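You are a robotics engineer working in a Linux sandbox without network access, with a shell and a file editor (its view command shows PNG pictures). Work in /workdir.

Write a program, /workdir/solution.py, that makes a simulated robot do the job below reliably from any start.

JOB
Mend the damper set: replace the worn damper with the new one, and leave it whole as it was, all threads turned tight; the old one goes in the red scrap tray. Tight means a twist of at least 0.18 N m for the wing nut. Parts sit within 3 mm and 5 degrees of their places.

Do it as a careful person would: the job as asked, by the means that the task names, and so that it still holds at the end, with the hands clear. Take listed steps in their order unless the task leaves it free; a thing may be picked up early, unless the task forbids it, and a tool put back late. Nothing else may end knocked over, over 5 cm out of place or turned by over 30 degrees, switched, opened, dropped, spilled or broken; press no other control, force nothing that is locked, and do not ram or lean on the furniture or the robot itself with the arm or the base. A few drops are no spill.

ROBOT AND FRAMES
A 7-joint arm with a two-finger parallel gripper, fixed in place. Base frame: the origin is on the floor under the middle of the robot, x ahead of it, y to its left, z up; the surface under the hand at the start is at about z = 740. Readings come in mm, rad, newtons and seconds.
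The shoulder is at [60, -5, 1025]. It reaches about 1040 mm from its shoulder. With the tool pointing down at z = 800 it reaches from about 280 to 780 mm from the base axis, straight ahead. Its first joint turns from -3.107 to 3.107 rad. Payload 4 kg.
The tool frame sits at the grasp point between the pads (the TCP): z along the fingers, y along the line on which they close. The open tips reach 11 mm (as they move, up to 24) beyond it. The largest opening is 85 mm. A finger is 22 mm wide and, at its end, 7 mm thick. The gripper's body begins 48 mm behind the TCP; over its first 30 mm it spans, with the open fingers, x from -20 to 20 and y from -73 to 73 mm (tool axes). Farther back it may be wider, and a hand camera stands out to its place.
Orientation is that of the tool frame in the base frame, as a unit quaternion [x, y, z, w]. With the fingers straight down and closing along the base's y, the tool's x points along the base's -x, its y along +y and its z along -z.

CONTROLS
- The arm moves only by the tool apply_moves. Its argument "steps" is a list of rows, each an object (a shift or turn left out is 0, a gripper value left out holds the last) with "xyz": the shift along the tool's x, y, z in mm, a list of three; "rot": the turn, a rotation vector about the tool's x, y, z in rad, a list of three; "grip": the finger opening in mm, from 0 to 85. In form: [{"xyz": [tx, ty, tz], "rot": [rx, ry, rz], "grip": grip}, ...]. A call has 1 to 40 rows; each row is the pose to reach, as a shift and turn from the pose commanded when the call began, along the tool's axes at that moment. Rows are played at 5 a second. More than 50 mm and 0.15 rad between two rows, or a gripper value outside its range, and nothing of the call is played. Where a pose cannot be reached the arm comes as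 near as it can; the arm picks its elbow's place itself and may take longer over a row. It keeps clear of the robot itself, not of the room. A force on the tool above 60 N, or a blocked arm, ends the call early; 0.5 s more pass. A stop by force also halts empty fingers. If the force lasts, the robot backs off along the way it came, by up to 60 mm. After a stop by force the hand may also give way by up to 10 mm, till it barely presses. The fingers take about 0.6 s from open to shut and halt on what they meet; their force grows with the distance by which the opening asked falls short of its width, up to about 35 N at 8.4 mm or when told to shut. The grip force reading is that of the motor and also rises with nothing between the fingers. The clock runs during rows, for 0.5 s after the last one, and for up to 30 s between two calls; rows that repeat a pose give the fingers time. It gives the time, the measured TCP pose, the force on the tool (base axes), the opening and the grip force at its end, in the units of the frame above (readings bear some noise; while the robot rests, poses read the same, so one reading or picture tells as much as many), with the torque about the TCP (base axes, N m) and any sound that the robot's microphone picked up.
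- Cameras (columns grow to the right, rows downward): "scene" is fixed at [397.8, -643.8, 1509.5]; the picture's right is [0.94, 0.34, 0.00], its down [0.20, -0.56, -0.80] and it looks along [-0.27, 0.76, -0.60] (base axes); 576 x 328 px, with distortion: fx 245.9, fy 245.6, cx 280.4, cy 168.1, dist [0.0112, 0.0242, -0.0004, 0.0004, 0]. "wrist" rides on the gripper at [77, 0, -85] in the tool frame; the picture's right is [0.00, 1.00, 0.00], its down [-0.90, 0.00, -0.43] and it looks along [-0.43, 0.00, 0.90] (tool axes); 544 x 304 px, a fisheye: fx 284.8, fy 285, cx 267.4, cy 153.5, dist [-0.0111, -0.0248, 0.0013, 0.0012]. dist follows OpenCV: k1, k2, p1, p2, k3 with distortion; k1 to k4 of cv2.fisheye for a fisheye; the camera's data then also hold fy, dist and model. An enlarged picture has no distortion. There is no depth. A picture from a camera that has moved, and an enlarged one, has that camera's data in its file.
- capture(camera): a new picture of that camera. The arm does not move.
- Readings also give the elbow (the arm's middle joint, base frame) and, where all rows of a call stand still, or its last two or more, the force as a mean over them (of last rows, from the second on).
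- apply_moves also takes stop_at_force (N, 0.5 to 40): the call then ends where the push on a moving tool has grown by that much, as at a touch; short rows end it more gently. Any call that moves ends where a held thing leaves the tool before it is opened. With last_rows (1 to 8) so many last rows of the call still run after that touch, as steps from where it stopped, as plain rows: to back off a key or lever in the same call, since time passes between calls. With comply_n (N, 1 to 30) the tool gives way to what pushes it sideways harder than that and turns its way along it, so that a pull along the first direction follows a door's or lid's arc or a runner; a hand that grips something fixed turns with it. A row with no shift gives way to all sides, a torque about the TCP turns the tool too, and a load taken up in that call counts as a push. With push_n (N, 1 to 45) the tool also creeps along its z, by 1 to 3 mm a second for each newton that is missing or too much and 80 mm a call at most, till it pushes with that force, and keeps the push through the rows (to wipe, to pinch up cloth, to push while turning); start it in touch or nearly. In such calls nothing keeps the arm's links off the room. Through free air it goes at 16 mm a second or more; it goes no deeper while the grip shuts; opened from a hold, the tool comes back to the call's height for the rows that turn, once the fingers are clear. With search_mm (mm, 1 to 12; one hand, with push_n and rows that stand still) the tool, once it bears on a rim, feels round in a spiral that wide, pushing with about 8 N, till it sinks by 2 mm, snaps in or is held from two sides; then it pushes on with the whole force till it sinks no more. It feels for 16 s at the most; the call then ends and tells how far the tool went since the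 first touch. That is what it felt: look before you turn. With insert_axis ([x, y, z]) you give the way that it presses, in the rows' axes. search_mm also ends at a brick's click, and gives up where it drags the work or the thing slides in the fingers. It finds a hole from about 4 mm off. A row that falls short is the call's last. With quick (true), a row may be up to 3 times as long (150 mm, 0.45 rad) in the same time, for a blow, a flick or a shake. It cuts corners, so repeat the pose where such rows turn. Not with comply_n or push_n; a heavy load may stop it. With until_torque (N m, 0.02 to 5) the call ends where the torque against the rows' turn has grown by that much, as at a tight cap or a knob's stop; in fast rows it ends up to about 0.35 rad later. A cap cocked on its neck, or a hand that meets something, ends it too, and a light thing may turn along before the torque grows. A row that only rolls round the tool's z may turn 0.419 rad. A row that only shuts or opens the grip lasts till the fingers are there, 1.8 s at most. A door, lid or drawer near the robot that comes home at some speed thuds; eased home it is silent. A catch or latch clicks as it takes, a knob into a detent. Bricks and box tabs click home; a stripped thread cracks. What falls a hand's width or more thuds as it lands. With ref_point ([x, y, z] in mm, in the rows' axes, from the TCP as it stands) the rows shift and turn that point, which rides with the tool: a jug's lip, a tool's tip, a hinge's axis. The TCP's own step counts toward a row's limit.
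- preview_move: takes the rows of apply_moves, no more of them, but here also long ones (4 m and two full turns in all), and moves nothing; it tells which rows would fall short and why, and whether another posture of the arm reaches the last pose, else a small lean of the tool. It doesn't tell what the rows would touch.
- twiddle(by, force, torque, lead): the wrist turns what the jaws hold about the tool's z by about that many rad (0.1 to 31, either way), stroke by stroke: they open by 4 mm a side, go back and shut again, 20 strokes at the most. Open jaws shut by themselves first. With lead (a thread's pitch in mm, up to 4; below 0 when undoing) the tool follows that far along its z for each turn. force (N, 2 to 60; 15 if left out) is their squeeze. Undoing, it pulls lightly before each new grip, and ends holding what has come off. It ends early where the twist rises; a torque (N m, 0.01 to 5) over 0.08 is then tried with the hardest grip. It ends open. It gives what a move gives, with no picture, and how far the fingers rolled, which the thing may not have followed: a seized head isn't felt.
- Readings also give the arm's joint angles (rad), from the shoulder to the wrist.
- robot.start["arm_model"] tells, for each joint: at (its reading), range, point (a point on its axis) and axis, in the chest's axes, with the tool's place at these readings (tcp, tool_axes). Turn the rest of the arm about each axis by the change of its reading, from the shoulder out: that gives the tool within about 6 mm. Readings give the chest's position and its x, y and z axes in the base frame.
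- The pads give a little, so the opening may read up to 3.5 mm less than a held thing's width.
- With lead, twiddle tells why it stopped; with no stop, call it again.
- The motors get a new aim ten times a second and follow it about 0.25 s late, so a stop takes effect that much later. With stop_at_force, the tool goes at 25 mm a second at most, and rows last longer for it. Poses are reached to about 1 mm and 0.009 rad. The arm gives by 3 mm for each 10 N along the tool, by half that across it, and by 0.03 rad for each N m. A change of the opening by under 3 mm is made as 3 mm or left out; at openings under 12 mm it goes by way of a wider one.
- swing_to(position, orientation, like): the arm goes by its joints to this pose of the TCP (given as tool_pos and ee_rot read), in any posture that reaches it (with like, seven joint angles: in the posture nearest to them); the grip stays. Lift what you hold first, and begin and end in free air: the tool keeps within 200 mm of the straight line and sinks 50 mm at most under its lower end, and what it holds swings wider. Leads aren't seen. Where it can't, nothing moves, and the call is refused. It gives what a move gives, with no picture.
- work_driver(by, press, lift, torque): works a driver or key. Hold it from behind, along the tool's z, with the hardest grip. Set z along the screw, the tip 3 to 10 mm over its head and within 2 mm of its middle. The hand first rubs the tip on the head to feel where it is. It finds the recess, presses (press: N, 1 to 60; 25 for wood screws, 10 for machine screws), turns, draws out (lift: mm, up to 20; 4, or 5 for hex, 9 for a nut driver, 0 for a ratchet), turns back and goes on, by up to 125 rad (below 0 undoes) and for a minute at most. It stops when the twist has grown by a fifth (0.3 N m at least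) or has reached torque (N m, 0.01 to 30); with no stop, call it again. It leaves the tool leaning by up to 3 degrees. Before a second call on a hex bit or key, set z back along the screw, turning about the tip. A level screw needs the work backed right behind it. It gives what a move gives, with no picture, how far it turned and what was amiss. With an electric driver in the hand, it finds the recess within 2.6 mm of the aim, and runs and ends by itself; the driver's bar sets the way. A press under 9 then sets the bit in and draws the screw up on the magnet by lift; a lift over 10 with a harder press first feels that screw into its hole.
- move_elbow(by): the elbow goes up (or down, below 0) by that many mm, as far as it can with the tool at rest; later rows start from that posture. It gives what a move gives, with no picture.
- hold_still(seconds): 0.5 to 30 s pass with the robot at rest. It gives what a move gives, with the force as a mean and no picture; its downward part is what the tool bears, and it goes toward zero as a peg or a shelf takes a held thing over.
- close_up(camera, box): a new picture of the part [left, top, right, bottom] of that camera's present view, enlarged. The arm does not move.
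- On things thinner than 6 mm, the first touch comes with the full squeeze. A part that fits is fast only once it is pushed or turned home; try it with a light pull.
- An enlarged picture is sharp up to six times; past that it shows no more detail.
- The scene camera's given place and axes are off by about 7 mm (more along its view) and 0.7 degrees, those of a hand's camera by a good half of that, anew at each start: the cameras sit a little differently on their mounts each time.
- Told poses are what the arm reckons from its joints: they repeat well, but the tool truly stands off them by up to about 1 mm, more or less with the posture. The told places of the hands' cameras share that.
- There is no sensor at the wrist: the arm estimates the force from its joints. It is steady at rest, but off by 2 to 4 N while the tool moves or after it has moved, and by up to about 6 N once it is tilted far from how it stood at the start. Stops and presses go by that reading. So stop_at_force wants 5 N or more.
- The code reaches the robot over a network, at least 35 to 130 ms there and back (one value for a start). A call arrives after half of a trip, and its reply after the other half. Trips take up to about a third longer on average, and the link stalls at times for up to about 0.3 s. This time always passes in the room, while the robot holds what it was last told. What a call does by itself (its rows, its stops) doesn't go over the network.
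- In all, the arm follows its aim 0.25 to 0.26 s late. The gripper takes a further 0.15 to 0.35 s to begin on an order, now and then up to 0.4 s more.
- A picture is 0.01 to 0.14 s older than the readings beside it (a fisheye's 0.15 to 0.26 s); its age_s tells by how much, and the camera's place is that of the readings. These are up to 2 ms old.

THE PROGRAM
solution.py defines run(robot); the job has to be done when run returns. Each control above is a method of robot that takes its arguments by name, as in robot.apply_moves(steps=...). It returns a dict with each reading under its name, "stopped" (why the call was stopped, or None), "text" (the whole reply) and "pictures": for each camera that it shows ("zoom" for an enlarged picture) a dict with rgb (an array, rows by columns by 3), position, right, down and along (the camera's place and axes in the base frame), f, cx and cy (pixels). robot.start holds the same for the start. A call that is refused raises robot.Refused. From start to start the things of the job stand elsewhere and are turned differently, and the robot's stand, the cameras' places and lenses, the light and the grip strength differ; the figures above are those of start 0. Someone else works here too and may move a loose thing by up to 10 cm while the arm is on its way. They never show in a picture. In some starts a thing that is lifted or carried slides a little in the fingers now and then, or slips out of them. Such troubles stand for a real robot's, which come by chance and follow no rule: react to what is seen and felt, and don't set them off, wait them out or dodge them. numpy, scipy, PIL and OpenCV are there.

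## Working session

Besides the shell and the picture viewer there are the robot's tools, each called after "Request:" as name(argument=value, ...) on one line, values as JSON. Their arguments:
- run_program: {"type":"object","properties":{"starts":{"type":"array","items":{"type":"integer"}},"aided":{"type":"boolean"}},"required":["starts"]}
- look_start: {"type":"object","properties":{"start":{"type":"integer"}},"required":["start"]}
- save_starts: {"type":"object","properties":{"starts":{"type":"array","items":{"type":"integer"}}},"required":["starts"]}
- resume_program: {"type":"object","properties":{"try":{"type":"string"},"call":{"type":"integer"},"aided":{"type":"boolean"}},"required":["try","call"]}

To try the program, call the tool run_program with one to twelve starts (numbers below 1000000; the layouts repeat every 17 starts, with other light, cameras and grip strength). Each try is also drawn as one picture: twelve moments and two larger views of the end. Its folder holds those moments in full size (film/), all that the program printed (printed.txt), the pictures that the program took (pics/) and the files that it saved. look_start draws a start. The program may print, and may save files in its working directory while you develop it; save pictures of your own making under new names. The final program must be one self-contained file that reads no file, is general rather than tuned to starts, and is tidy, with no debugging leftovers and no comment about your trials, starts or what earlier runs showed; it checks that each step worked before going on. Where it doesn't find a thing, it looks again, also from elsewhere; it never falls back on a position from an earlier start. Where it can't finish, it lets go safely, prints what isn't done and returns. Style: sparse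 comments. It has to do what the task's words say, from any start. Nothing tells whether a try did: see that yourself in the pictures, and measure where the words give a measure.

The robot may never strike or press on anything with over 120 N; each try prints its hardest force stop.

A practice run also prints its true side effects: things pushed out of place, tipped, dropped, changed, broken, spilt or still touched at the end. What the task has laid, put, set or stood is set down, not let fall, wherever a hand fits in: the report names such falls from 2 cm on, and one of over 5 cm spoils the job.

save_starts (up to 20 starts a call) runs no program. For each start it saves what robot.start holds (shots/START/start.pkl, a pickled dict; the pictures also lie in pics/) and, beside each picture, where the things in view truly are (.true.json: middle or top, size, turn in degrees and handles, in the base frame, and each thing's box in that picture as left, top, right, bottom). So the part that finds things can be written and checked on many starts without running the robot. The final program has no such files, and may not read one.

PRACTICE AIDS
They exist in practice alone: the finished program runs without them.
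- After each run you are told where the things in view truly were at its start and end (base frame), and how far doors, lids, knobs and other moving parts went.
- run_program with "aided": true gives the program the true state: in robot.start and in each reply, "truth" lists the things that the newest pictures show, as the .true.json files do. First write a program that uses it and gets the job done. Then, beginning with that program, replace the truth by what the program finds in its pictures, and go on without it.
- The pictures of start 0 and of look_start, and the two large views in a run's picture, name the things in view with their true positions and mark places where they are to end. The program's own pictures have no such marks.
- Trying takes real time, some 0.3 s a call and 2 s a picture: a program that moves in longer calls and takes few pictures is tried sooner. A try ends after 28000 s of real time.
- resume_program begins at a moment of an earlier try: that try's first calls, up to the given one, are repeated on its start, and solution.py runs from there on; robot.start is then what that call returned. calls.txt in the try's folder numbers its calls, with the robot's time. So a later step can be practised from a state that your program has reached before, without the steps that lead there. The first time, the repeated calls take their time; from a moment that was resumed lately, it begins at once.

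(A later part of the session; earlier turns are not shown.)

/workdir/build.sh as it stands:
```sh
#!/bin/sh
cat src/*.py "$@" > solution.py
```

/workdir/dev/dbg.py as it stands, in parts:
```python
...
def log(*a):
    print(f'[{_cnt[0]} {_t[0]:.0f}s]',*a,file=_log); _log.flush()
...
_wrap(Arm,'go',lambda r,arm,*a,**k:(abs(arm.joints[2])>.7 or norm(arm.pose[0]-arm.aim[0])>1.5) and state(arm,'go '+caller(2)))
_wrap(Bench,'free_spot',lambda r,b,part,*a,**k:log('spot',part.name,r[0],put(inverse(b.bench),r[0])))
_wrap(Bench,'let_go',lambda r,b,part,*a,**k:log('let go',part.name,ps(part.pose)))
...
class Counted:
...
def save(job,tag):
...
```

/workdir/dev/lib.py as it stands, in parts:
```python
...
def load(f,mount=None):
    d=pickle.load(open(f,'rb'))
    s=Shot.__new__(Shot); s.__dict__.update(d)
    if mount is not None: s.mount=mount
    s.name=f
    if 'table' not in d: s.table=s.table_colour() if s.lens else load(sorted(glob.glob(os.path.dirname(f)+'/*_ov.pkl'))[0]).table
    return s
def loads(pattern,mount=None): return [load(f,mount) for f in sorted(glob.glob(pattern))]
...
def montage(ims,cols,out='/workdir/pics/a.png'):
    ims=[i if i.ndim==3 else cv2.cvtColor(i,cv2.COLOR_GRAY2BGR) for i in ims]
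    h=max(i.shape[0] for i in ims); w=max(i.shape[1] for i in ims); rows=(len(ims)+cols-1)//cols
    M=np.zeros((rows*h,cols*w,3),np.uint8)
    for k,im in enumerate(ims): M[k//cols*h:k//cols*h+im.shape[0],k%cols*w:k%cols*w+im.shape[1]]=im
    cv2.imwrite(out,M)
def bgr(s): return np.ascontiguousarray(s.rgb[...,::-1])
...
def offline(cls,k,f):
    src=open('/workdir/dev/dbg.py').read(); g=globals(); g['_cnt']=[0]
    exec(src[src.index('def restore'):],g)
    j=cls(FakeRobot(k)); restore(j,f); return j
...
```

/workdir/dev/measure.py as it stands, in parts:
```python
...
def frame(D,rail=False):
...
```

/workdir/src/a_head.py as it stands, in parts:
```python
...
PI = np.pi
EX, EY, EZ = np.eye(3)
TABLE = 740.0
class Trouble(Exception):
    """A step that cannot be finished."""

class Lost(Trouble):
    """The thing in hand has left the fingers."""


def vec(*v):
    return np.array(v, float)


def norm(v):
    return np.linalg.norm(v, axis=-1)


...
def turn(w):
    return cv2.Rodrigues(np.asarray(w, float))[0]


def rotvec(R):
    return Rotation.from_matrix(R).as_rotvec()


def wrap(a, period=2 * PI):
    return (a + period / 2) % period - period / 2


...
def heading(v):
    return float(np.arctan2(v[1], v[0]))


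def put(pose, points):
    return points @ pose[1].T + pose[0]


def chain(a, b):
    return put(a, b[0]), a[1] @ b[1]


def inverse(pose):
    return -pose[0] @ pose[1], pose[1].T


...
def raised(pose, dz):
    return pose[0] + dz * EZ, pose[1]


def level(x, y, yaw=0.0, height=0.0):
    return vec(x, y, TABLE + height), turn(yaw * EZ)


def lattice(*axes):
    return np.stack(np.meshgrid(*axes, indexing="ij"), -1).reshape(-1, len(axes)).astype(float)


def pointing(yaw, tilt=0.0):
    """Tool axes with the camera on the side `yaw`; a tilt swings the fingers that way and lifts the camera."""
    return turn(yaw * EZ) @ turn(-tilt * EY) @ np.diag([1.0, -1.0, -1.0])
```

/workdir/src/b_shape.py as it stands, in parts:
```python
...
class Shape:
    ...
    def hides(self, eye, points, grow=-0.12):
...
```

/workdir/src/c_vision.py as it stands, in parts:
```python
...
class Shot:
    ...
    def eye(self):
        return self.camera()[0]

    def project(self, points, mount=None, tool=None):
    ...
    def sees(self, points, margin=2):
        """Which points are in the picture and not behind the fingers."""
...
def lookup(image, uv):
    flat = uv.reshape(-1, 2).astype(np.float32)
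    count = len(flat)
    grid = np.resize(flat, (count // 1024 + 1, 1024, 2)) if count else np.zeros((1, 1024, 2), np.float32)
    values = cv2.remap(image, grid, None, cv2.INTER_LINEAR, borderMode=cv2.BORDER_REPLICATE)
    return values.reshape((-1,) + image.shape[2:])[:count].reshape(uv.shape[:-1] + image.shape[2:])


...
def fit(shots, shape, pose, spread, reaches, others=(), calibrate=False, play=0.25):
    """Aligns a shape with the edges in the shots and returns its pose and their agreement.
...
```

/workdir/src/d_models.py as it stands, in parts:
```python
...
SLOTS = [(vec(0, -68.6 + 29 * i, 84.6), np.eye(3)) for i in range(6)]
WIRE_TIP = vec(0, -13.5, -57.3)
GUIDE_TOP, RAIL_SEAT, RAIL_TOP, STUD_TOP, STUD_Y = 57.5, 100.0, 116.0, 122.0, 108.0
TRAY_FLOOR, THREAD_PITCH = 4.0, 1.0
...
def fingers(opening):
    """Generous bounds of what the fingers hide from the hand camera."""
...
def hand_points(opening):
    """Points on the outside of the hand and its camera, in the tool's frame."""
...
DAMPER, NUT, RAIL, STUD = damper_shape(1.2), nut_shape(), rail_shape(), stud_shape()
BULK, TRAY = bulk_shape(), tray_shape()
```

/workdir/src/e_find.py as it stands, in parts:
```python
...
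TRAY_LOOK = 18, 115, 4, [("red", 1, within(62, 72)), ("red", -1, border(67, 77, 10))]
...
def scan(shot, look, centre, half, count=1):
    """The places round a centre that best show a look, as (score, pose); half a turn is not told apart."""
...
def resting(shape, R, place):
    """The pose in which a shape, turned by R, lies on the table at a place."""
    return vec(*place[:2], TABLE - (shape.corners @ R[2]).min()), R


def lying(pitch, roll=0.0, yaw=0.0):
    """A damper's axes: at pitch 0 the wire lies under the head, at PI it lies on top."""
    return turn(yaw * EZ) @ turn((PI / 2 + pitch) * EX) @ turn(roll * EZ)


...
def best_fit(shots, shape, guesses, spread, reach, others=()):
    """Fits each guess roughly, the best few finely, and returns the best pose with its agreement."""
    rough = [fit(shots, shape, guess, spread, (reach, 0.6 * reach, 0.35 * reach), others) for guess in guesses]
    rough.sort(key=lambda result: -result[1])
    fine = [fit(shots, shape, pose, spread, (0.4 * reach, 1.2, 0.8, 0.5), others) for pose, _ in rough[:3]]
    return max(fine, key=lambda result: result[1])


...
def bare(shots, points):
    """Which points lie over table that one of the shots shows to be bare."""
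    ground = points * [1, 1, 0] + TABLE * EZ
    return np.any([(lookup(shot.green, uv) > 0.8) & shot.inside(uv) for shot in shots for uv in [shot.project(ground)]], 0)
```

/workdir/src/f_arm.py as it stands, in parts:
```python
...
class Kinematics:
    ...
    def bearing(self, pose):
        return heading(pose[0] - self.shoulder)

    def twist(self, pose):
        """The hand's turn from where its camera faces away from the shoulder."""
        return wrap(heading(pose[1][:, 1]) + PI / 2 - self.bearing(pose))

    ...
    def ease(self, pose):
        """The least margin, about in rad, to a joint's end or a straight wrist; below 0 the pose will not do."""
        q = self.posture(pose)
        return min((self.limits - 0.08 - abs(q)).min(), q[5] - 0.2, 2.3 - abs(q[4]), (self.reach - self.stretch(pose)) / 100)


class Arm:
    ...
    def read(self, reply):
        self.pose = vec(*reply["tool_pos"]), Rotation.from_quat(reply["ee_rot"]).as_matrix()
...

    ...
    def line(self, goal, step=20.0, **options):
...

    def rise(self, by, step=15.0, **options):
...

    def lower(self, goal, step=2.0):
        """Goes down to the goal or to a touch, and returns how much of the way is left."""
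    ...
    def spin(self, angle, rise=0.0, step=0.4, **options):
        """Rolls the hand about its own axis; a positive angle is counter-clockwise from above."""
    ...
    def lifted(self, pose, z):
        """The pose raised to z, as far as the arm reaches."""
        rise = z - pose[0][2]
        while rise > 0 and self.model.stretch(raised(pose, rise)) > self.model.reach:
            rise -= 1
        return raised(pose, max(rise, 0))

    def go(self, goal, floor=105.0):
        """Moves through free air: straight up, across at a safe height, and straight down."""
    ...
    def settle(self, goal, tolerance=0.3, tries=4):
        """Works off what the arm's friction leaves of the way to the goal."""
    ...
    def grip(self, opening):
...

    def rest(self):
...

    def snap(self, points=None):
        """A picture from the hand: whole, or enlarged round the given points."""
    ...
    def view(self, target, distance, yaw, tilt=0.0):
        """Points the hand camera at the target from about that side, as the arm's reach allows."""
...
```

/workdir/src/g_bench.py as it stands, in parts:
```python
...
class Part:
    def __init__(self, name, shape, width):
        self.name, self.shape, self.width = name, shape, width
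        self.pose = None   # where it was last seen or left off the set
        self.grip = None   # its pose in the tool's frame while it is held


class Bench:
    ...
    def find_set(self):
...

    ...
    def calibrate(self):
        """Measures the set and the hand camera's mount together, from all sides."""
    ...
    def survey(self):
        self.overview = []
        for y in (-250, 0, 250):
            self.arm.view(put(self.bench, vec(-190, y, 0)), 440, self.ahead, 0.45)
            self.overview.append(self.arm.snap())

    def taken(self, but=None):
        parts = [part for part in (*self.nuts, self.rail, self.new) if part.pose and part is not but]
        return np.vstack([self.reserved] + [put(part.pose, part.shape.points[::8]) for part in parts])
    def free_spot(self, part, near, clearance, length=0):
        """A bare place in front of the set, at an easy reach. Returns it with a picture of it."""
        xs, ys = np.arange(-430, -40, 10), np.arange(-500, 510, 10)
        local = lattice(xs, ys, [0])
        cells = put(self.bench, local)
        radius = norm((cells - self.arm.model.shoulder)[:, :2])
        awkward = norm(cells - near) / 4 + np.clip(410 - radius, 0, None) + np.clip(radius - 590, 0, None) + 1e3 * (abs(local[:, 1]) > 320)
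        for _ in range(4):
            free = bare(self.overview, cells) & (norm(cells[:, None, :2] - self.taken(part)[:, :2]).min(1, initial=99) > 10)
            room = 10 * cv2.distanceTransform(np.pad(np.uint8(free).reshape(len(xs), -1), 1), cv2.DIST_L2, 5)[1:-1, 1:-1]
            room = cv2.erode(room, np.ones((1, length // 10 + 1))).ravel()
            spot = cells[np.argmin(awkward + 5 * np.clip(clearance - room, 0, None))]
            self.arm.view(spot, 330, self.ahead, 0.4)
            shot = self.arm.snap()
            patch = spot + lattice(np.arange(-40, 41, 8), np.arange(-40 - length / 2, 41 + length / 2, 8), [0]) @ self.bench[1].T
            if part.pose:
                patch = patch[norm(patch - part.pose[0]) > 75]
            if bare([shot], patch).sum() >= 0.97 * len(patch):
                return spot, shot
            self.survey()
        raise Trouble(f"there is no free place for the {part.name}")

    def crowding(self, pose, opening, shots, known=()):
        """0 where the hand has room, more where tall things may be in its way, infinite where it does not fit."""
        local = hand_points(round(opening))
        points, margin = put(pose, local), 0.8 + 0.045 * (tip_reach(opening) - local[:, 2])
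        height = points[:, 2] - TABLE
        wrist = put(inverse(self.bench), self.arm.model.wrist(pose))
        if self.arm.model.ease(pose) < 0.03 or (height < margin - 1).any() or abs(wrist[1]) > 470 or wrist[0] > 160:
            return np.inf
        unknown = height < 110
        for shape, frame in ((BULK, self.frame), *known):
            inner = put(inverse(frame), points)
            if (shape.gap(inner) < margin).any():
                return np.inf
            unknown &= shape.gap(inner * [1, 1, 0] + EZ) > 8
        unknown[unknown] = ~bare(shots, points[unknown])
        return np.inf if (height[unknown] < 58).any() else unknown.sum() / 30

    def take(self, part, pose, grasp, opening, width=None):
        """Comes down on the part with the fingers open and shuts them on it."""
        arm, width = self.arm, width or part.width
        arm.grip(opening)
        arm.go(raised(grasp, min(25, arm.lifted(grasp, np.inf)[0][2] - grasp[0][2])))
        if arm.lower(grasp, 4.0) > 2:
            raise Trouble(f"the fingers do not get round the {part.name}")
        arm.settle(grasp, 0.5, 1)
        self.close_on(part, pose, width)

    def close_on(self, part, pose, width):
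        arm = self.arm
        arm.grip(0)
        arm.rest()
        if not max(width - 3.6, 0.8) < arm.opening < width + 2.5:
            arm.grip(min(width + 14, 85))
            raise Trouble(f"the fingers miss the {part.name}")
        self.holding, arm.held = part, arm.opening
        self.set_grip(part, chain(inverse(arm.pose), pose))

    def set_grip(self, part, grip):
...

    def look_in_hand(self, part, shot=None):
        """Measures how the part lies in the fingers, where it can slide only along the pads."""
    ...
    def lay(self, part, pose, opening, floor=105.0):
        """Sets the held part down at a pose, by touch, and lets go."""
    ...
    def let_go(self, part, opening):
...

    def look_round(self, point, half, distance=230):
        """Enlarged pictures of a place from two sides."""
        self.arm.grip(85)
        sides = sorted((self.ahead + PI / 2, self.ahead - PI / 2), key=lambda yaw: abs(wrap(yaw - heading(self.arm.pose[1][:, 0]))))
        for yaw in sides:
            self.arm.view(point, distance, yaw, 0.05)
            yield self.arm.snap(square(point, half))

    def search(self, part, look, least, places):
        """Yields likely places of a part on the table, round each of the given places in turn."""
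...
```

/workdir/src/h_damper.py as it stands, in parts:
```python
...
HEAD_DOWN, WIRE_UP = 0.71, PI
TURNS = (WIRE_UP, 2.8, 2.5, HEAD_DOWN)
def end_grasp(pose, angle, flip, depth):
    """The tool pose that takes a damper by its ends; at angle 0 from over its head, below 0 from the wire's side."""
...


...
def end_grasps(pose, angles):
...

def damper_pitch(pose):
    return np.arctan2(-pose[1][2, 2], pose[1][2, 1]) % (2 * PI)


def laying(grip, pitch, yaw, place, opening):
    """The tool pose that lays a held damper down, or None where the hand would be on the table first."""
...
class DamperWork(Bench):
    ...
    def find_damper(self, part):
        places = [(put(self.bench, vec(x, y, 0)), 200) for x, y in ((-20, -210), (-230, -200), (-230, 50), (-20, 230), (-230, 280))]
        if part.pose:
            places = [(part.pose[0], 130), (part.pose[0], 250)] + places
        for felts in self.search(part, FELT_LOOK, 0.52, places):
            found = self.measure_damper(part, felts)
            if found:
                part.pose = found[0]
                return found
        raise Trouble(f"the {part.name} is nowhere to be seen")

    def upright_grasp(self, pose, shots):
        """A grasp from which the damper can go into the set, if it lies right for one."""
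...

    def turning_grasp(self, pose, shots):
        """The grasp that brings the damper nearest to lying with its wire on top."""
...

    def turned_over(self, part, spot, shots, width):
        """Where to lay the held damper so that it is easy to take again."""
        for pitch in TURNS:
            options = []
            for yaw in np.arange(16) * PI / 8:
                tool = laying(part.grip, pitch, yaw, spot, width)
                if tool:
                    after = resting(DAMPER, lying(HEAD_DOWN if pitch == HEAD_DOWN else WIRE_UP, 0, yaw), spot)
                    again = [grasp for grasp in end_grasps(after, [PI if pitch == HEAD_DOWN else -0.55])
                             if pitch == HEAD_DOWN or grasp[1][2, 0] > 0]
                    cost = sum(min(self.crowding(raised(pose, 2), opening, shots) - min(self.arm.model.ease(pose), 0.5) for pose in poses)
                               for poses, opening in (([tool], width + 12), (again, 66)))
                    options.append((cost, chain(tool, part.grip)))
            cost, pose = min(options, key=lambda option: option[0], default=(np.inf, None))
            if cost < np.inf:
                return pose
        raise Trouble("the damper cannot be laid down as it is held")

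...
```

```bash
cd /workdir && python3 - <<'E'
s=open('src/g_bench.py').read()
s=s.replace('''        self.pose = None   # where it was last seen or left off the set
        self.grip = None   # its pose in the tool's frame while it is held
''','''        self.pose = None   # where it was last seen or left
        self.grip = None   # its pose in the tool's frame while it is held
        self.astray = False
''')
s=s.replace('''            self.overview.append(self.arm.snap())
''','''            self.overview.append(self.arm.snap())
        cells = lattice(np.arange(-600, 0, 5), np.arange(-200, 201, 20), [0])
        self.front = np.percentile(cells[bare(self.overview, put(self.bench, cells)), 0], 3)
''')
s=s.replace('''np.clip(410 - radius, 0, None)''','''np.clip(430 - radius, 0, None)''')
s=s.replace('''        unknown = height < 110
''','''        unknown = (height < 110) & (put(inverse(self.bench), points)[:, 0] > self.front)
''')
s=s.replace('''    def take(self, part, pose, grasp, opening, width=None):
        """Comes down on the part with the fingers open and shuts them on it."""
        arm, width = self.arm, width or part.width
        arm.grip(opening)
        arm.go(raised(grasp, min(25, arm.lifted(grasp, np.inf)[0][2] - grasp[0][2])))
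        if arm.lower(grasp, 4.0) > 2:
            raise Trouble(f"the fingers do not get round the {part.name}")
        arm.settle(grasp, 0.5, 1)
        self.close_on(part, pose, width)

    def close_on(self, part, pose, width):
        arm = self.arm
        arm.grip(0)
        arm.rest()
        if not max(width - 3.6, 0.8) < arm.opening < width + 2.5:
            arm.grip(min(width + 14, 85))
            raise Trouble(f"the fingers miss the {part.name}")
        self.holding, arm.held = part, arm.opening
        self.set_grip(part, chain(inverse(arm.pose), pose))
''','''    def reach_for(self, part, grasp, opening, others=()):
        """Takes a last look at the part from just over it, then brings the open fingers round it."""
        arm, part.astray = self.arm, True
        arm.grip(opening)
        arm.go(arm.lifted(grasp, grasp[0][2] + 25))
        shot = arm.snap(put(part.pose, part.shape.corners))
        pose, score = fit([shot], part.shape, part.pose, (2, 2, 0.3, 0.01, 0.01, 0.06), (4, 2.5, 1.5, 1, 0.6), others)
        if score < 0.35:
            raise Trouble(f"the {part.name} is not where it was")
        shift = turn(rotvec(pose[1] @ part.pose[1].T) * EZ)
        grasp = (grasp[0] - part.pose[0]) @ shift.T + vec(*pose[0][:2], part.pose[0][2]), shift @ grasp[1]
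        part.pose = pose
        arm.line((vec(*grasp[0][:2], arm.aim[0][2]), grasp[1]))
        if arm.lower(grasp, 4.0) > 2:
            raise Trouble(f"the fingers do not get round the {part.name}")
        arm.settle(grasp, 0.4, 2)

    def close_on(self, part, width):
        arm = self.arm
        arm.grip(0)
        arm.rest()
        if not max(width - 3.6, 0.8) < arm.opening < width + 2.5:
            arm.grip(min(width + 14, 85))
            raise Trouble(f"the fingers miss the {part.name}")

    def hold(self, part):
        self.holding, self.arm.held, part.astray = part, self.arm.opening, False
        self.set_grip(part, chain(inverse(self.arm.pose), part.pose))

    def take(self, part, grasp, opening, width=None, others=()):
        self.reach_for(part, grasp, opening, others)
        self.close_on(part, width or part.width)
        self.hold(part)
''')
open('src/g_bench.py','w').write(s)

s=open('src/h_damper.py').read()
s=s.replace('''def damper_pitch(pose):
    return np.arctan2(-pose[1][2, 2], pose[1][2, 1]) % (2 * PI)


''','')
i=s.index('    def turned_over')
s=s[:i]+'''    def turned_over(self, part, spot, width):
        """How to lay the held damper down so that it is easy to take again."""
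        def burden(tool, opening):
            return self.crowding(raised(tool, 2), opening, self.overview) - min(self.arm.model.ease(tool), 0.5)

        for pitch in TURNS:
            options = []
            for yaw in np.arange(32) * PI / 16:
                tool = laying(part.grip, pitch, yaw, spot, width)
                if tool:
                    after = resting(DAMPER, lying(HEAD_DOWN if pitch == HEAD_DOWN else WIRE_UP, 0, yaw), spot)
                    again = [grasp for grasp in end_grasps(after, [PI if pitch == HEAD_DOWN else -0.55])
                             if (grasp[1][2, 0] < 0) == (pitch == HEAD_DOWN)]
                    options.append((burden(tool, width + 12) + min(burden(again[0], 66), 5), chain(tool, part.grip)))
            cost, pose = min(options, key=lambda option: option[0], default=(np.inf, None))
            if cost < np.inf:
                return pose
        raise Trouble("the damper cannot be laid down as it is held")

    def ready_damper(self):
        """Turns the new damper over, a regrasp at a time, till it can be taken from over its head."""
        part, spot = self.new, None
        for _ in range(8):
            shots = self.find_damper(part)
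            grasp = self.upright_grasp(part.pose, shots + self.overview)
            if grasp:
                hand = put(grasp, hand_points(66))
                self.reserved = hand[hand[:, 2] < TABLE + 90]
                return grasp
            if spot is None:
                self.reserved = self.reserved[:0]
                spot = self.free_spot(part, put(self.bench, vec(-230, -150, 0)), 125)
            grasp, width = self.turning_grasp(part.pose, shots)
            self.take(part, grasp, width + 12, width)
            self.arm.rise(35)
            self.look_in_hand(part)
            self.lay(part, self.turned_over(part, spot, width), width + 14, 30 if norm(part.pose[0] - spot) < 60 else 105)
        raise Trouble("the new damper does not come to lie right")
'''
s=s.replace('''            if found:
                part.pose = found[0]
                return found
''','''            if found:
                part.pose, shots = found
                return shots
''')
open('src/h_damper.py','w').write(s)
s=open('src/g_bench.py').read()
s=s.replace('"""A bare place in front of the set, at an easy reach. Returns it with a picture of it."""','"""A bare place in front of the set, at an easy reach."""').replace('return spot, shot','return spot')
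open('src/g_bench.py','w').write(s)
s=open('dev/dbg.py').read()
s=s.replace("log('spot',part.name,r[0],put(inverse(b.bench),r[0]))","log('spot',part.name,r,put(inverse(b.bench),r))")
open('dev/dbg.py','w').write(s)
s=open('src/f_arm.py').read()
s=s.replace('''        rise = z - pose[0][2]
        while rise > 0''','''        rise = min(z - pose[0][2], 600)
        while rise > 0''')
open('src/f_arm.py','w').write(s)
E
cat > src/i_job.py <<'E'
# ---------------------------------------------------------------- wing nuts

NUT_GRIP, NUT_OPENING = 26.0, 44.0
HALF_PITCH = THREAD_PITCH / 2


class NutWork(DamperWork):
    def stud(self, i, height=STUD_TOP):
        return chain(self.frame, (vec(0, (2 * i - 1) * STUD_Y, height), np.eye(3)))

    def nut_grasp(self, pose, twist):
        """The tool pose on a nut's axis with the pads along its wings, as near to that twist as may be."""
        yaw = self.arm.model.bearing(pose) + twist
        return pose[0] + NUT_GRIP * EZ, pointing(yaw + wrap(heading(pose[1][:, 0]) - yaw, PI))

    def see_nut(self, i):
        """The pose of the nut on a stud, or None where there is none."""
        seat = self.stud(i, RAIL_TOP)
        shots = list(self.look_round(seat[0] + 8 * EZ, 24, 170))
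        guesses = [(seat[0] + lift * EZ, turn(yaw * EZ)) for lift, yaw in lattice([0, 4], np.arange(12) * PI / 12)]
        pose, score = best_fit(shots, NUT, guesses, (1, 1, 2.5, 0.01, 0.01, 0.15), 3)
        return pose if score > 0.45 else None

    def is_threaded(self):
        """Tries the nut in the fingers with a light pull."""
        arm, before = self.arm, self.arm.pose[0][2]
        home = arm.aim
        arm.line(raised(home, before - home[0][2] + 3), 1.5)
        fast = arm.pose[0][2] - before < 1.5
        if fast:
            arm.line(home)
        return fast

    def nut_off(self, i):
        arm, nut = self.arm, self.nuts[i]
        spot = self.free_spot(nut, put(self.bench, vec(-170, 60 * i, 0)), 50)
        nut.pose = self.see_nut(i)
        if nut.pose is None:
            raise Trouble("a wing nut is not on its stud")
        self.reach_for(nut, self.nut_grasp(nut.pose, -1.0), NUT_OPENING)
        for _ in range(24):
            self.close_on(nut, nut.width)
            angle = PI / 2 - arm.model.twist(arm.aim)
            arm.spin(angle, THREAD_PITCH * angle / (2 * PI))
            if not self.is_threaded():
                break
            arm.grip(NUT_OPENING)
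            arm.spin(-PI)
        else:
            raise Trouble("a wing nut does not come off")
        nut.pose = chain(arm.pose, (NUT_GRIP * EZ, pointing(0)))
        self.hold(nut)
        arm.rise(20)
        self.look_in_hand(nut)
        self.lay(nut, level(*spot[:2], arm.model.bearing((spot, None))), NUT_OPENING)


# ---------------------------------------------------------------- the job

RAIL_GRIP, RAIL_OPENING = vec(0, 38, 26), 40.0


class Job(NutWork):
    def prepare(self):
        self.find_set()
        shots = self.calibrate()
        self.slot = self.worn_slot(shots)
        self.survey()

    def worn_slot(self, shots):
        """The worn damper's head is paler and redder than the others."""
        looks = []
        for slot in SLOTS:
            seen = []
            for shot in shots:
                points = put(slot, lattice([-18, -14, 14, 18], [-3, 0, 3], [10]))
                points = put(self.frame, points[~self.model.hides(put(inverse(self.frame), shot.eye), points, -0.5)])
                seen += list(lookup(shot.logs, shot.project(points[shot.sees(points)])) @ [2, 0, 1])
            looks.append(np.median(seen))
        if np.diff(np.sort(looks))[-1] < 0.3:
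            raise Trouble("no damper looks worn")
        return int(np.argmax(looks))

    def rail_grasp(self, pose):
        """Off the middle, so that the camera has one of the holes in view."""
        model = self.arm.model
        side = min((1, -1), key=lambda s: abs(wrap(heading(s * self.frame[1][:, 1]) - model.bearing(self.frame))))
        return put(pose, RAIL_GRIP * [1, side, 1]), pointing(heading(side * pose[1][:, 1]))

    def rail_off(self):
        arm, rail = self.arm, self.rail
        spot = self.free_spot(rail, put(self.bench, vec(-170, 30, 0)), 50, 240)
        rail.pose = raised(self.frame, RAIL_SEAT)
        self.take(rail, self.rail_grasp(rail.pose), RAIL_OPENING)
        self.rail_on = False
        arm.rise(32, 4.0)
        self.look_in_hand(rail)
        self.lay(rail, level(*spot[:2], heading(self.frame[1][:, 0])), RAIL_OPENING)

    def clear_of_strings(self, tool):
        tips = put(chain(inverse(self.frame), tool), hand_points(54))
        return raised(tool, max(0, STRING_TOP + 1 - tips[:, 2].min()))

    def find_tray(self):
        places = [(put(self.bench, vec(x, y, 0)), 260) for x, y in ((-80, 260), (-230, 0), (-80, -260))]
        for place in self.search(None, TRAY_LOOK, 0.6, places):
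            self.arm.view(place[0], 330, self.ahead, 0.42)
            shot = self.arm.snap()
            score, pose = scan(shot, TRAY_LOOK, place[0], 40)[0]
            if score > 0.7:
                return level(*pose[0][:2], heading(pose[1][:, 0])), shot
        raise Trouble("the scrap tray is nowhere to be seen")

    def into_tray(self, grip, tray, shots):
        """The pose in which the held damper lies in the middle of the tray."""
        options = []
        for pitch, yaw in lattice([WIRE_UP, 3.3, 3.45], np.arange(32) * PI / 16):
            place = tray[0] + TRAY_FLOOR * EZ + 20 * lying(pitch, 0, yaw)[:, 2] * [1, 1, 0]
            tool = laying(grip, pitch, yaw, place, 54)
            if tool:
                cost = self.crowding(raised(tool, 2), 66, shots, [(TRAY, tray)]) - min(self.arm.model.ease(tool), 0.5)
                options.append((cost + 3 * (pitch - WIRE_UP), chain(tool, grip)))
        cost, pose = min(options, key=lambda option: option[0], default=(np.inf, None))
        if cost == np.inf:
            raise Trouble("there is no room to reach into the tray")
        return pose

    def worn_out(self):
        arm, worn = self.arm, self.worn
        tray, shot = self.find_tray()
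        worn.pose = chain(self.frame, SLOTS[self.slot])
        self.slots = tuple(i for i in self.slots if i != self.slot)
        grasps = [end_grasp(worn.pose, -0.6, flip, 5) for flip in (1, -1)]
        grasp = self.clear_of_strings(min(grasps, key=lambda pose: pose[1][2, 0]))
        self.take(worn, grasp, 66, others=[(self.model, self.frame)])
        arm.rise(74, 5.0)
        self.look_in_hand(worn)
        self.lay(worn, self.into_tray(worn.grip, tray, [shot] + self.overview), 66)

    def new_in(self):
        arm, new = self.arm, self.new
        self.take(new, self.ready_damper(), 66)
        arm.rise(35)
        self.look_in_hand(new)
        self.reserved = self.reserved[:0]
        arm.go(chain(raised(chain(self.frame, SLOTS[self.slot]), 74), inverse(new.grip)))
E
python3 - <<'E'
s=open('/workdir/src/d_models.py').read()
s=s.replace("GUIDE_TOP, RAIL_SEAT, RAIL_TOP, STUD_TOP, STUD_Y = 57.5, 100.0, 116.0, 122.0, 108.0","GUIDE_TOP, STRING_TOP, RAIL_SEAT, RAIL_TOP, STUD_TOP, STUD_Y = 57.5, 74.3, 100.0, 116.0, 122.0, 108.0")
open('/workdir/src/d_models.py','w').write(s)
E
cat > dev/e3.py <<'E'
def run(robot):
    j=Job(Counted(robot))
    j.prepare(); log('slot',j.slot,'front',j.front,'mount',j.arm.mount*[1,1,1,1e3,1e3,1e3,1e3]); save(j,'surveyed')
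    j.ready_damper(); save(j,'ready')
    j.nut_off(0); save(j,'nut0'); j.nut_off(1); save(j,'nut1')
    j.rail_off(); save(j,'rail'); j.worn_out(); save(j,'worn'); j.new_in(); save(j,'hover')
E
./build.sh dev/dbg.py dev/e3.py; python3 - <<'E'
import pickle,glob
for f in sorted(glob.glob('/workdir/shots/*/start.pkl'))[:40]:
    s=pickle.load(open(f,'rb')); print(f.split('/')[-2],s['chest position'],s['arm_model']['point'][0],end=' | ')
E
```

```text
0 [0.0, -0.0, 1024.9] [60.0, 0.0, -128.4] | 1 [0.1, 0.2, 1024.9] [60.0, 0.0, -128.4] | 10 [-0.1, 0.0, 1024.7] [60.0, 0.0, -128.4] | 1000 [-0.1, -0.1, 1024.8] [60.0, 0.0, -128.4] | 11 [0.0, 0.3, 1024.8] [60.0, 0.0, -128.4] | 12 [-0.3, 0.1, 1024.7] [60.0, 0.0, -128.4] | 123456 [-0.1, 0.1, 1024.8] [60.0, 0.0, -128.4] | 13 [0.1, 0.1, 1024.9] [60.0, 0.0, -128.4] | 14 [0.1, 0.1, 1024.8] [60.0, 0.0, -128.4] | 15 [-0.1, -0.0, 1024.7] [60.0, 0.0, -128.4] | 16 [-0.1, 0.1, 1024.7] [60.0, 0.0, -128.4] | 17 [-0.2, -0.1, 1024.9] [60.0, 0.0, -128.4] | 18 [0.1, 0.2, 1024.8] [60.0, 0.0, -128.4] | 19 [0.1, -0.1, 1024.8] [60.0, 0.0, -128.4] | 2 [-0.2, 0.1, 1025.0] [60.0, 0.0, -128.4] | 20 [-0.0, 0.1, 1024.8] [60.0, 0.0, -128.4] | 21 [0.0, -0.0, 1024.7] [60.0, 0.0, -128.4] | 22 [-0.0, 0.0, 1025.0] [60.0, 0.0, -128.4] | 23 [0.2, -0.1, 1024.8] [60.0, 0.0, -128.4] | 24 [-0.0, -0.0, 1024.7] [60.0, 0.0, -128.4] | 25 [-0.0, 0.0, 1024.8] [60.0, 0.0, -128.4] | 26 [0.1, -0.1, 1024.8] [60.0, 0.0, -128.4] | 27 [-0.0, -0.1, 1024.8] [60.0, 0.0, -128.4] | 28 [-0.1, -0.0, 1024.8] [60.0, 0.0, -128.4] | 29 [-0.0, 0.2, 1024.7] [60.0, 0.0, -128.4] | 3 [0.2, -0.0, 1024.9] [60.0, 0.0, -128.4] | 30 [0.0, -0.1, 1024.6] [60.0, 0.0, -128.4] | 31 [-0.0, 0.0, 1024.8] [60.0, 0.0, -128.4] | 32 [0.1, 0.1, 1024.8] [60.0, 0.0, -128.4] | 33 [-0.0, 0.1, 1024.9] [60.0, 0.0, -128.4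] | 4 [-0.1, -0.1, 1024.8] [60.0, 0.0, -128.4] | 5 [0.2, -0.0, 1024.8] [60.0, 0.0, -128.4] | 5000 [-0.0, -0.1, 1024.8] [60.0, 0.0, -128.4] | 6 [0.1, 0.2, 1024.7] [60.0, 0.0, -128.4] | 7 [-0.1, 0.0, 1024.8] [60.0, 0.0, -128.4] | 8 [0.0, 0.1, 1024.9] [60.0, 0.0, -128.4] | 9 [-0.1, 0.0, 1024.8] [60.0, 0.0, -128.4] | 
```

Request:
run_program(starts=[9], aided=true)

```text
start 9: the program crashed; ended at 103 s after 71 calls; force stops 0; side effects: none; picture: runs/016_start9/film.png
truly, at the start (base frame, mm): damper middle [580.0, 181.0, 802.0], turned -90.0 degrees; damper middle [580.0, 152.0, 802.0], turned -90.0 degrees; damper middle [580.0, 123.0, 802.0], turned -90.0 degrees; new damper middle [642.0, -96.0, 751.0], turned -109.0 degrees; damper middle [580.0, 65.0, 802.0], turned -90.0 degrees; damper middle [580.0, 36.0, 802.0], turned -90.0 degrees; damper rail middle [580.0, 110.0, 848.0], turned -90.0 degrees; wing nut middle [580.0, 218.0, 865.0], turned -90.0 degrees; wing nut middle [580.0, 2.0, 865.0], turned -90.0 degrees; worn damper middle [580.0, 94.0, 802.0], turned -90.0 degrees; red scrap tray top [461.0, 351.0, 744.0], turned 95.0 degrees; damper stand middle [502.0, -118.0, 766.0], turned -80.0 degrees; scrap tray middle [461.0, 351.0, 752.0], turned -85.0 degrees; key slip middle [590.0, -199.0, 757.0], turned 0.0 degrees
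truly, at the end (base frame, mm): damper middle [580.0, 181.0, 802.0], turned -90.0 degrees; damper middle [580.0, 152.0, 802.0], turned -90.0 degrees; damper middle [580.0, 123.0, 802.0], turned -90.0 degrees; new damper middle [661.0, -61.0, 751.0], turned 85.0 degrees; damper middle [580.0, 65.0, 802.0], turned -90.0 degrees; damper middle [580.0, 36.0, 802.0], turned -90.0 degrees; damper rail middle [580.0, 110.0, 848.0], turned -90.0 degrees; wing nut middle [580.0, 218.0, 865.0], turned -90.0 degrees; wing nut middle [580.0, 2.0, 865.0], turned -90.0 degrees; worn damper middle [580.0, 94.0, 802.0], turned -90.0 degrees; red scrap tray top [461.0, 351.0, 744.0], turned 95.0 degrees; key slip middle [590.0, -199.0, 757.0], turned 0.0 degrees; damper stand middle [502.0, -118.0, 766.0], turned -80.0 degrees; bass key block middle [562.0, -257.0, 784.0], turned -90.0 degrees; name board middle [765.0, -260.0, 770.0], turned 0.0 degrees; slotted rest middle [765.0, -260.0, 749.0], turned -90.0 degrees
Traceback (most recent call last):
  File "solution.py", line 1444, in run
    j.ready_damper(); save(j,'ready')
    ~~~~~~~~~~~~~~^^
  File "solution.py", line 1203, in ready_damper
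    self.lay(part, self.turned_over(part, spot, width), width + 14, 30 if norm(part.pose[0] - spot) < 60 else 105)
    ~~~~~~~~^^^^^^^^^^^^^^^^^^^^^^^^^^^^^^^^^^^^^^^^^^^^^^^^^^^^^^^^^^^^^^^^^^^^^^^^^^^^^^^^^^^^^^^^^^^^^^^^^^^^^^
  File "solution.py", line 1048, in lay
    arm.go(raised(goal, 10), floor)
    ~~~~~~^^^^^^^^^^^^^^^^^^^^^^^^^
  File "solution.py", line 1378, in _w
    r=f(*a,**k); after(r,*a,**k); return r
  File "solution.py", line 768, in go
    if way[0][0][2] > self.aim[0][2] + 1 and not self.line(way[0]):
                                                 ~~~~~~~~~^^^^^^^^
  File "solution.py", line 697, in line
    return self.play([(p + (goal[0] - p) * k / n, turn(w * k / n) @ R) for k in range(1, n + 1)], **options)
           ~~~~~~~~~^^^^^^^^^^^^^^^^^^^^^^^^^^^^^^^^^^^^^^^^^^^^^^^^^^^^^^^^^^^^^^^^^^^^^^^^^^^^^^^^^^^^^^^^
  File "solution.py", line 689, in play
    self.check_hold()
    ~~~~~~~~~~~~~~~^^
  File "solution.py", line 678, in check_hold
    raise Lost("it slipped out of the fingers")
<run_path>.Lost: it slipped out of the fingers
```

```bash
cd /workdir && tail -n +8 runs/016_start9/log.txt | cut -c1-330; tail -8 runs/016_start9/calls.txt | cut -c1-300; cat > /tmp/v.py <<'E'
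exec(open('/workdir/dev/lib.py').read())
S=loads('runs/016_start9/01[3-9]_*.pkl')
montage([cv2.resize(bgr(s),None,fx=.7,fy=.7) for s in S[:1]+S[-3:]],4)
E
python3 /tmp/v.py
```

```text
[35 53s] slot 2 front -384.8 mount [-4.44 -2.02  8.9  -6.77 -0.71  3.92  0.96]
[35 53s] SAVED surveyed
[39 59s]   scan search<find_damper<ready_damper 12 [(0.95, array([647., -84.])), (0.47, array([680., -95.])), (0.44, array([614., -71.]))]
[49 74s]   scan measure_damper<find_damper<ready_damper 13 [(1.0, array([646., -81.]))]
[49 74s]   scan measure_damper<find_damper<ready_damper 14 [(0.87, array([647., -86.]))]
[49 74s]   fit best:measure_damper<find_damper<ready_damper DAMPER [13, 14] 0.64 [649.39 -73.66 755.72] rv[ 18.9 115.6 118. ]
[56 84s] spot new damper [ 359.49 -209.63  740.  ] [-220. -320.    0.]
[61 92s]   fit reach_for<take<ready_damper DAMPER [17] 0.78 [648.5  -75.03 755.94] rv[ 19.5 114.9 118.6] d [-0.89 -1.37  0.22] [ 0.61  0.19 -0.29]
[63 95s] lower reach_for<take<ready_damper left 0.0 p [647.3 -76.3 766.2] err [-0.41  0.83 -0.09] [0.08 0.01 0.11] F [-1.3  0.9  2.4] T [-0.07 -0.21 -0.04] g 65.9 q [-0.03  0.96  0.39  1.34 -0.66  0.97 -1.23] 
[66 98s] shut p [648.1 -77.4 766. ] err [ 0.39 -0.27 -0.29] [-0.06  0.08 -0.3 ] F [-1.5  0.2  2.4] T [ 0.03 -0.23 -0.06] g 54.0 q [-0.04  0.97  0.4   1.34 -0.66  0.96 -1.24] 
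[70 101s]   fit look_in_hand<ready_damper<run DAMPER [18] 0.77 [-0.55  0.3   9.97] rv[-62.4 -61.8  73. ] d [-0.31 -0.16 -0.37] [ 0.41 -0.59 -0.4 ]
[71 103s] STOP play<line<go stopped in row 4: the held thing left the tool; the commanded pose is now the measured one
[71 103s] TROUBLE check_hold<play<line it slipped out of the fingers
64 95.8 s apply_moves
65 96.6 s apply_moves
66 98.0 s apply_moves
67 99.0 s hold_still
68 100.2 s apply_moves
69 101.2 s hold_still
70 101.3 s close_up
71 102.7 s apply_moves
```

View /workdir/pics/a.png

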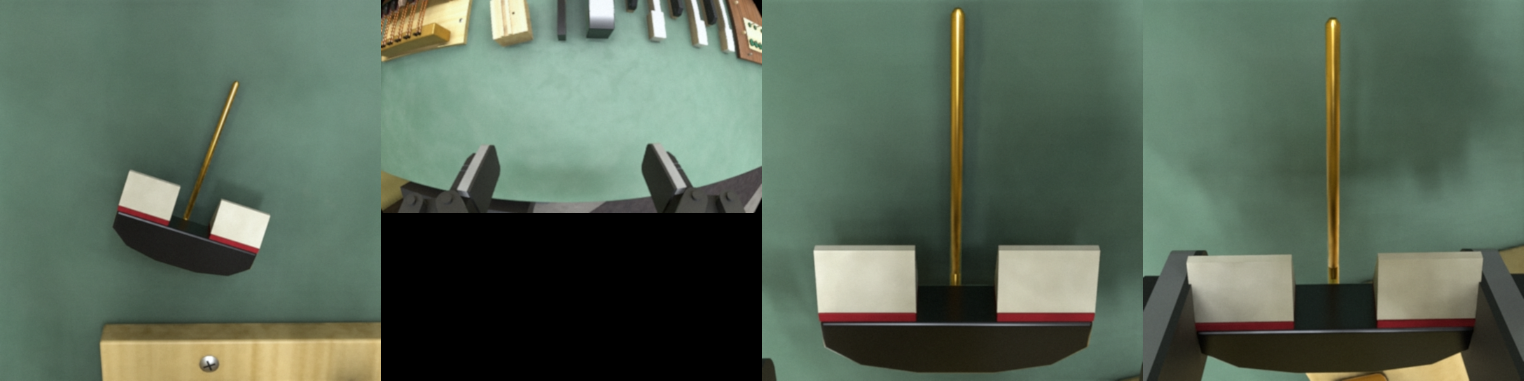

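```bash
cd /workdir && python3 - <<'E'
s=open('src/h_damper.py').read()
i=s.index('    def ready_damper')
s=s[:i]+'''    def ready_damper(self):
        """Turns the new damper over, a regrasp at a time, till it can be taken from over its head."""
        part, spot = self.new, None
        for _ in range(8):
            if self.holding is not part:
                shots = self.find_damper(part)
                grasp = self.upright_grasp(part.pose, shots + self.overview)
                if grasp:
                    hand = put(grasp, hand_points(66))
                    self.reserved = hand[hand[:, 2] < TABLE + 90]
                    return grasp
                self.reserved = self.reserved[:0]
                if spot is None:
                    spot = part.spot = self.free_spot(part, put(self.bench, vec(-230, -150, 0)), 125)
                grasp, width = self.turning_grasp(part.pose, shots)
                self.take(part, grasp, width + 12, width)
                self.arm.rise(35)
            self.look_in_hand(part)
            width, near = self.arm.held, norm(self.arm.pose[0] - part.spot) < 100
            self.lay(part, self.turned_over(part, part.spot, width), width + 14, 30 if near else 105)
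        raise Trouble("the new damper does not come to lie right")
'''
open('src/h_damper.py','w').write(s)
s=open('src/g_bench.py').read()
s=s.replace('''        self.astray = False
''','''        self.spot = None   # the free place chosen for it
        self.astray = False
''',1)
s=s.replace('''    def look_round(self''','''    def attempt(self, step, *args):
        """Does a step, and takes it up again where something went amiss."""
        for tries in range(8):
            try:
                if tries:
                    self.arm.aim = self.arm.pose
                    self.arm.rise(25)
                return step(*args)
            except Trouble as trouble:
                last, part = trouble, self.holding
                if part and not self.arm.held:
                    self.let_go(part, 85)
                    part.astray = True
        raise last

    def look_round(self''')
open('src/g_bench.py','w').write(s)
s=open('src/a_head.py').read()
s=s.replace('''class Lost(Trouble):
    """The thing in hand has left the fingers."""


''','')
open('src/a_head.py','w').write(s)
s=open('src/f_arm.py').read()
s=s.replace('raise Lost("it slipped out of the fingers")','raise Trouble("a part slipped out of the fingers")')
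open('src/f_arm.py','w').write(s)
E
cat > dev/e3.py <<'E'
def run(robot):
    j=Job(Counted(robot))
    j.prepare(); log('slot',j.slot,'front',j.front,'mount',j.arm.mount*[1,1,1,1e3,1e3,1e3,1e3]); save(j,'surveyed')
    j.attempt(j.ready_damper); save(j,'ready')
    j.nut_off(0); save(j,'nut0'); j.nut_off(1); save(j,'nut1')
    j.rail_off(); save(j,'rail'); j.worn_out(); save(j,'worn'); j.new_in(); save(j,'hover')
E
./build.sh dev/dbg.py dev/e3.py
```

```text
(no output)
```

Request:
run_program(starts=[9], aided=true)

```text
start 9: the program crashed; ended at 700 s after 453 calls; force stops 0; side effects: dm worn is still touched; picture: runs/017_start9/film.png
truly, at the start (base frame, mm): damper middle [580.0, 181.0, 802.0], turned -90.0 degrees; damper middle [580.0, 152.0, 802.0], turned -90.0 degrees; damper middle [580.0, 123.0, 802.0], turned -90.0 degrees; new damper middle [642.0, -96.0, 751.0], turned -109.0 degrees; damper middle [580.0, 65.0, 802.0], turned -90.0 degrees; damper middle [580.0, 36.0, 802.0], turned -90.0 degrees; damper rail middle [580.0, 110.0, 848.0], turned -90.0 degrees; wing nut middle [580.0, 218.0, 865.0], turned -90.0 degrees; wing nut middle [580.0, 2.0, 865.0], turned -90.0 degrees; worn damper middle [580.0, 94.0, 802.0], turned -90.0 degrees; red scrap tray top [461.0, 351.0, 744.0], turned 95.0 degrees; damper stand middle [502.0, -118.0, 766.0], turned -80.0 degrees; scrap tray middle [461.0, 351.0, 752.0], turned -85.0 degrees; key slip middle [590.0, -199.0, 757.0], turned 0.0 degrees
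truly, at the end (base frame, mm): damper middle [580.0, 181.0, 802.0], turned -90.0 degrees; damper middle [580.0, 152.0, 802.0], turned -90.0 degrees; damper middle [580.0, 123.0, 802.0], turned -90.0 degrees; new damper middle [392.0, -203.0, 751.0], turned 20.0 degrees; damper middle [580.0, 65.0, 802.0], turned -90.0 degrees; damper middle [580.0, 36.0, 802.0], turned -90.0 degrees; damper rail middle [330.0, 341.0, 748.0], turned -90.0 degrees; wing nut middle [431.0, 160.0, 749.0], turned 0.0 degrees; wing nut middle [429.0, 221.0, 749.0], turned -173.0 degrees; worn damper middle [579.0, 95.0, 876.0], turned -90.0 degrees; red scrap tray top [461.0, 351.0, 744.0], turned 95.0 degrees; damper stand middle [502.0, -118.0, 766.0], turned -80.0 degrees; leaflet middle [869.0, 85.0, 873.0], turned -93.0 degrees; scrap tray middle [461.0, 351.0, 752.0], turned -85.0 degrees; key slip middle [590.0, -199.0, 757.0], turned 0.0 degrees; bass key block middle [562.0, -257.0, 784.0], turned -90.0 degrees
Traceback (most recent call last):
  File "solution.py", line 1460, in run
    j.rail_off(); save(j,'rail'); j.worn_out(); save(j,'worn'); j.new_in(); save(j,'hover')
                                  ~~~~~~~~~~^^
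  File "solution.py", line 1356, in worn_out
    self.lay(worn, self.into_tray(worn.grip, tray, [shot] + self.overview), 66)
                   ~~~~~~~~~~~~~~^^^^^^^^^^^^^^^^^^^^^^^^^^^^^^^^^^^^^^^^^
  File "solution.py", line 1343, in into_tray
    raise Trouble("there is no room to reach into the tray")
<run_path>.Trouble: there is no room to reach into the tray
```

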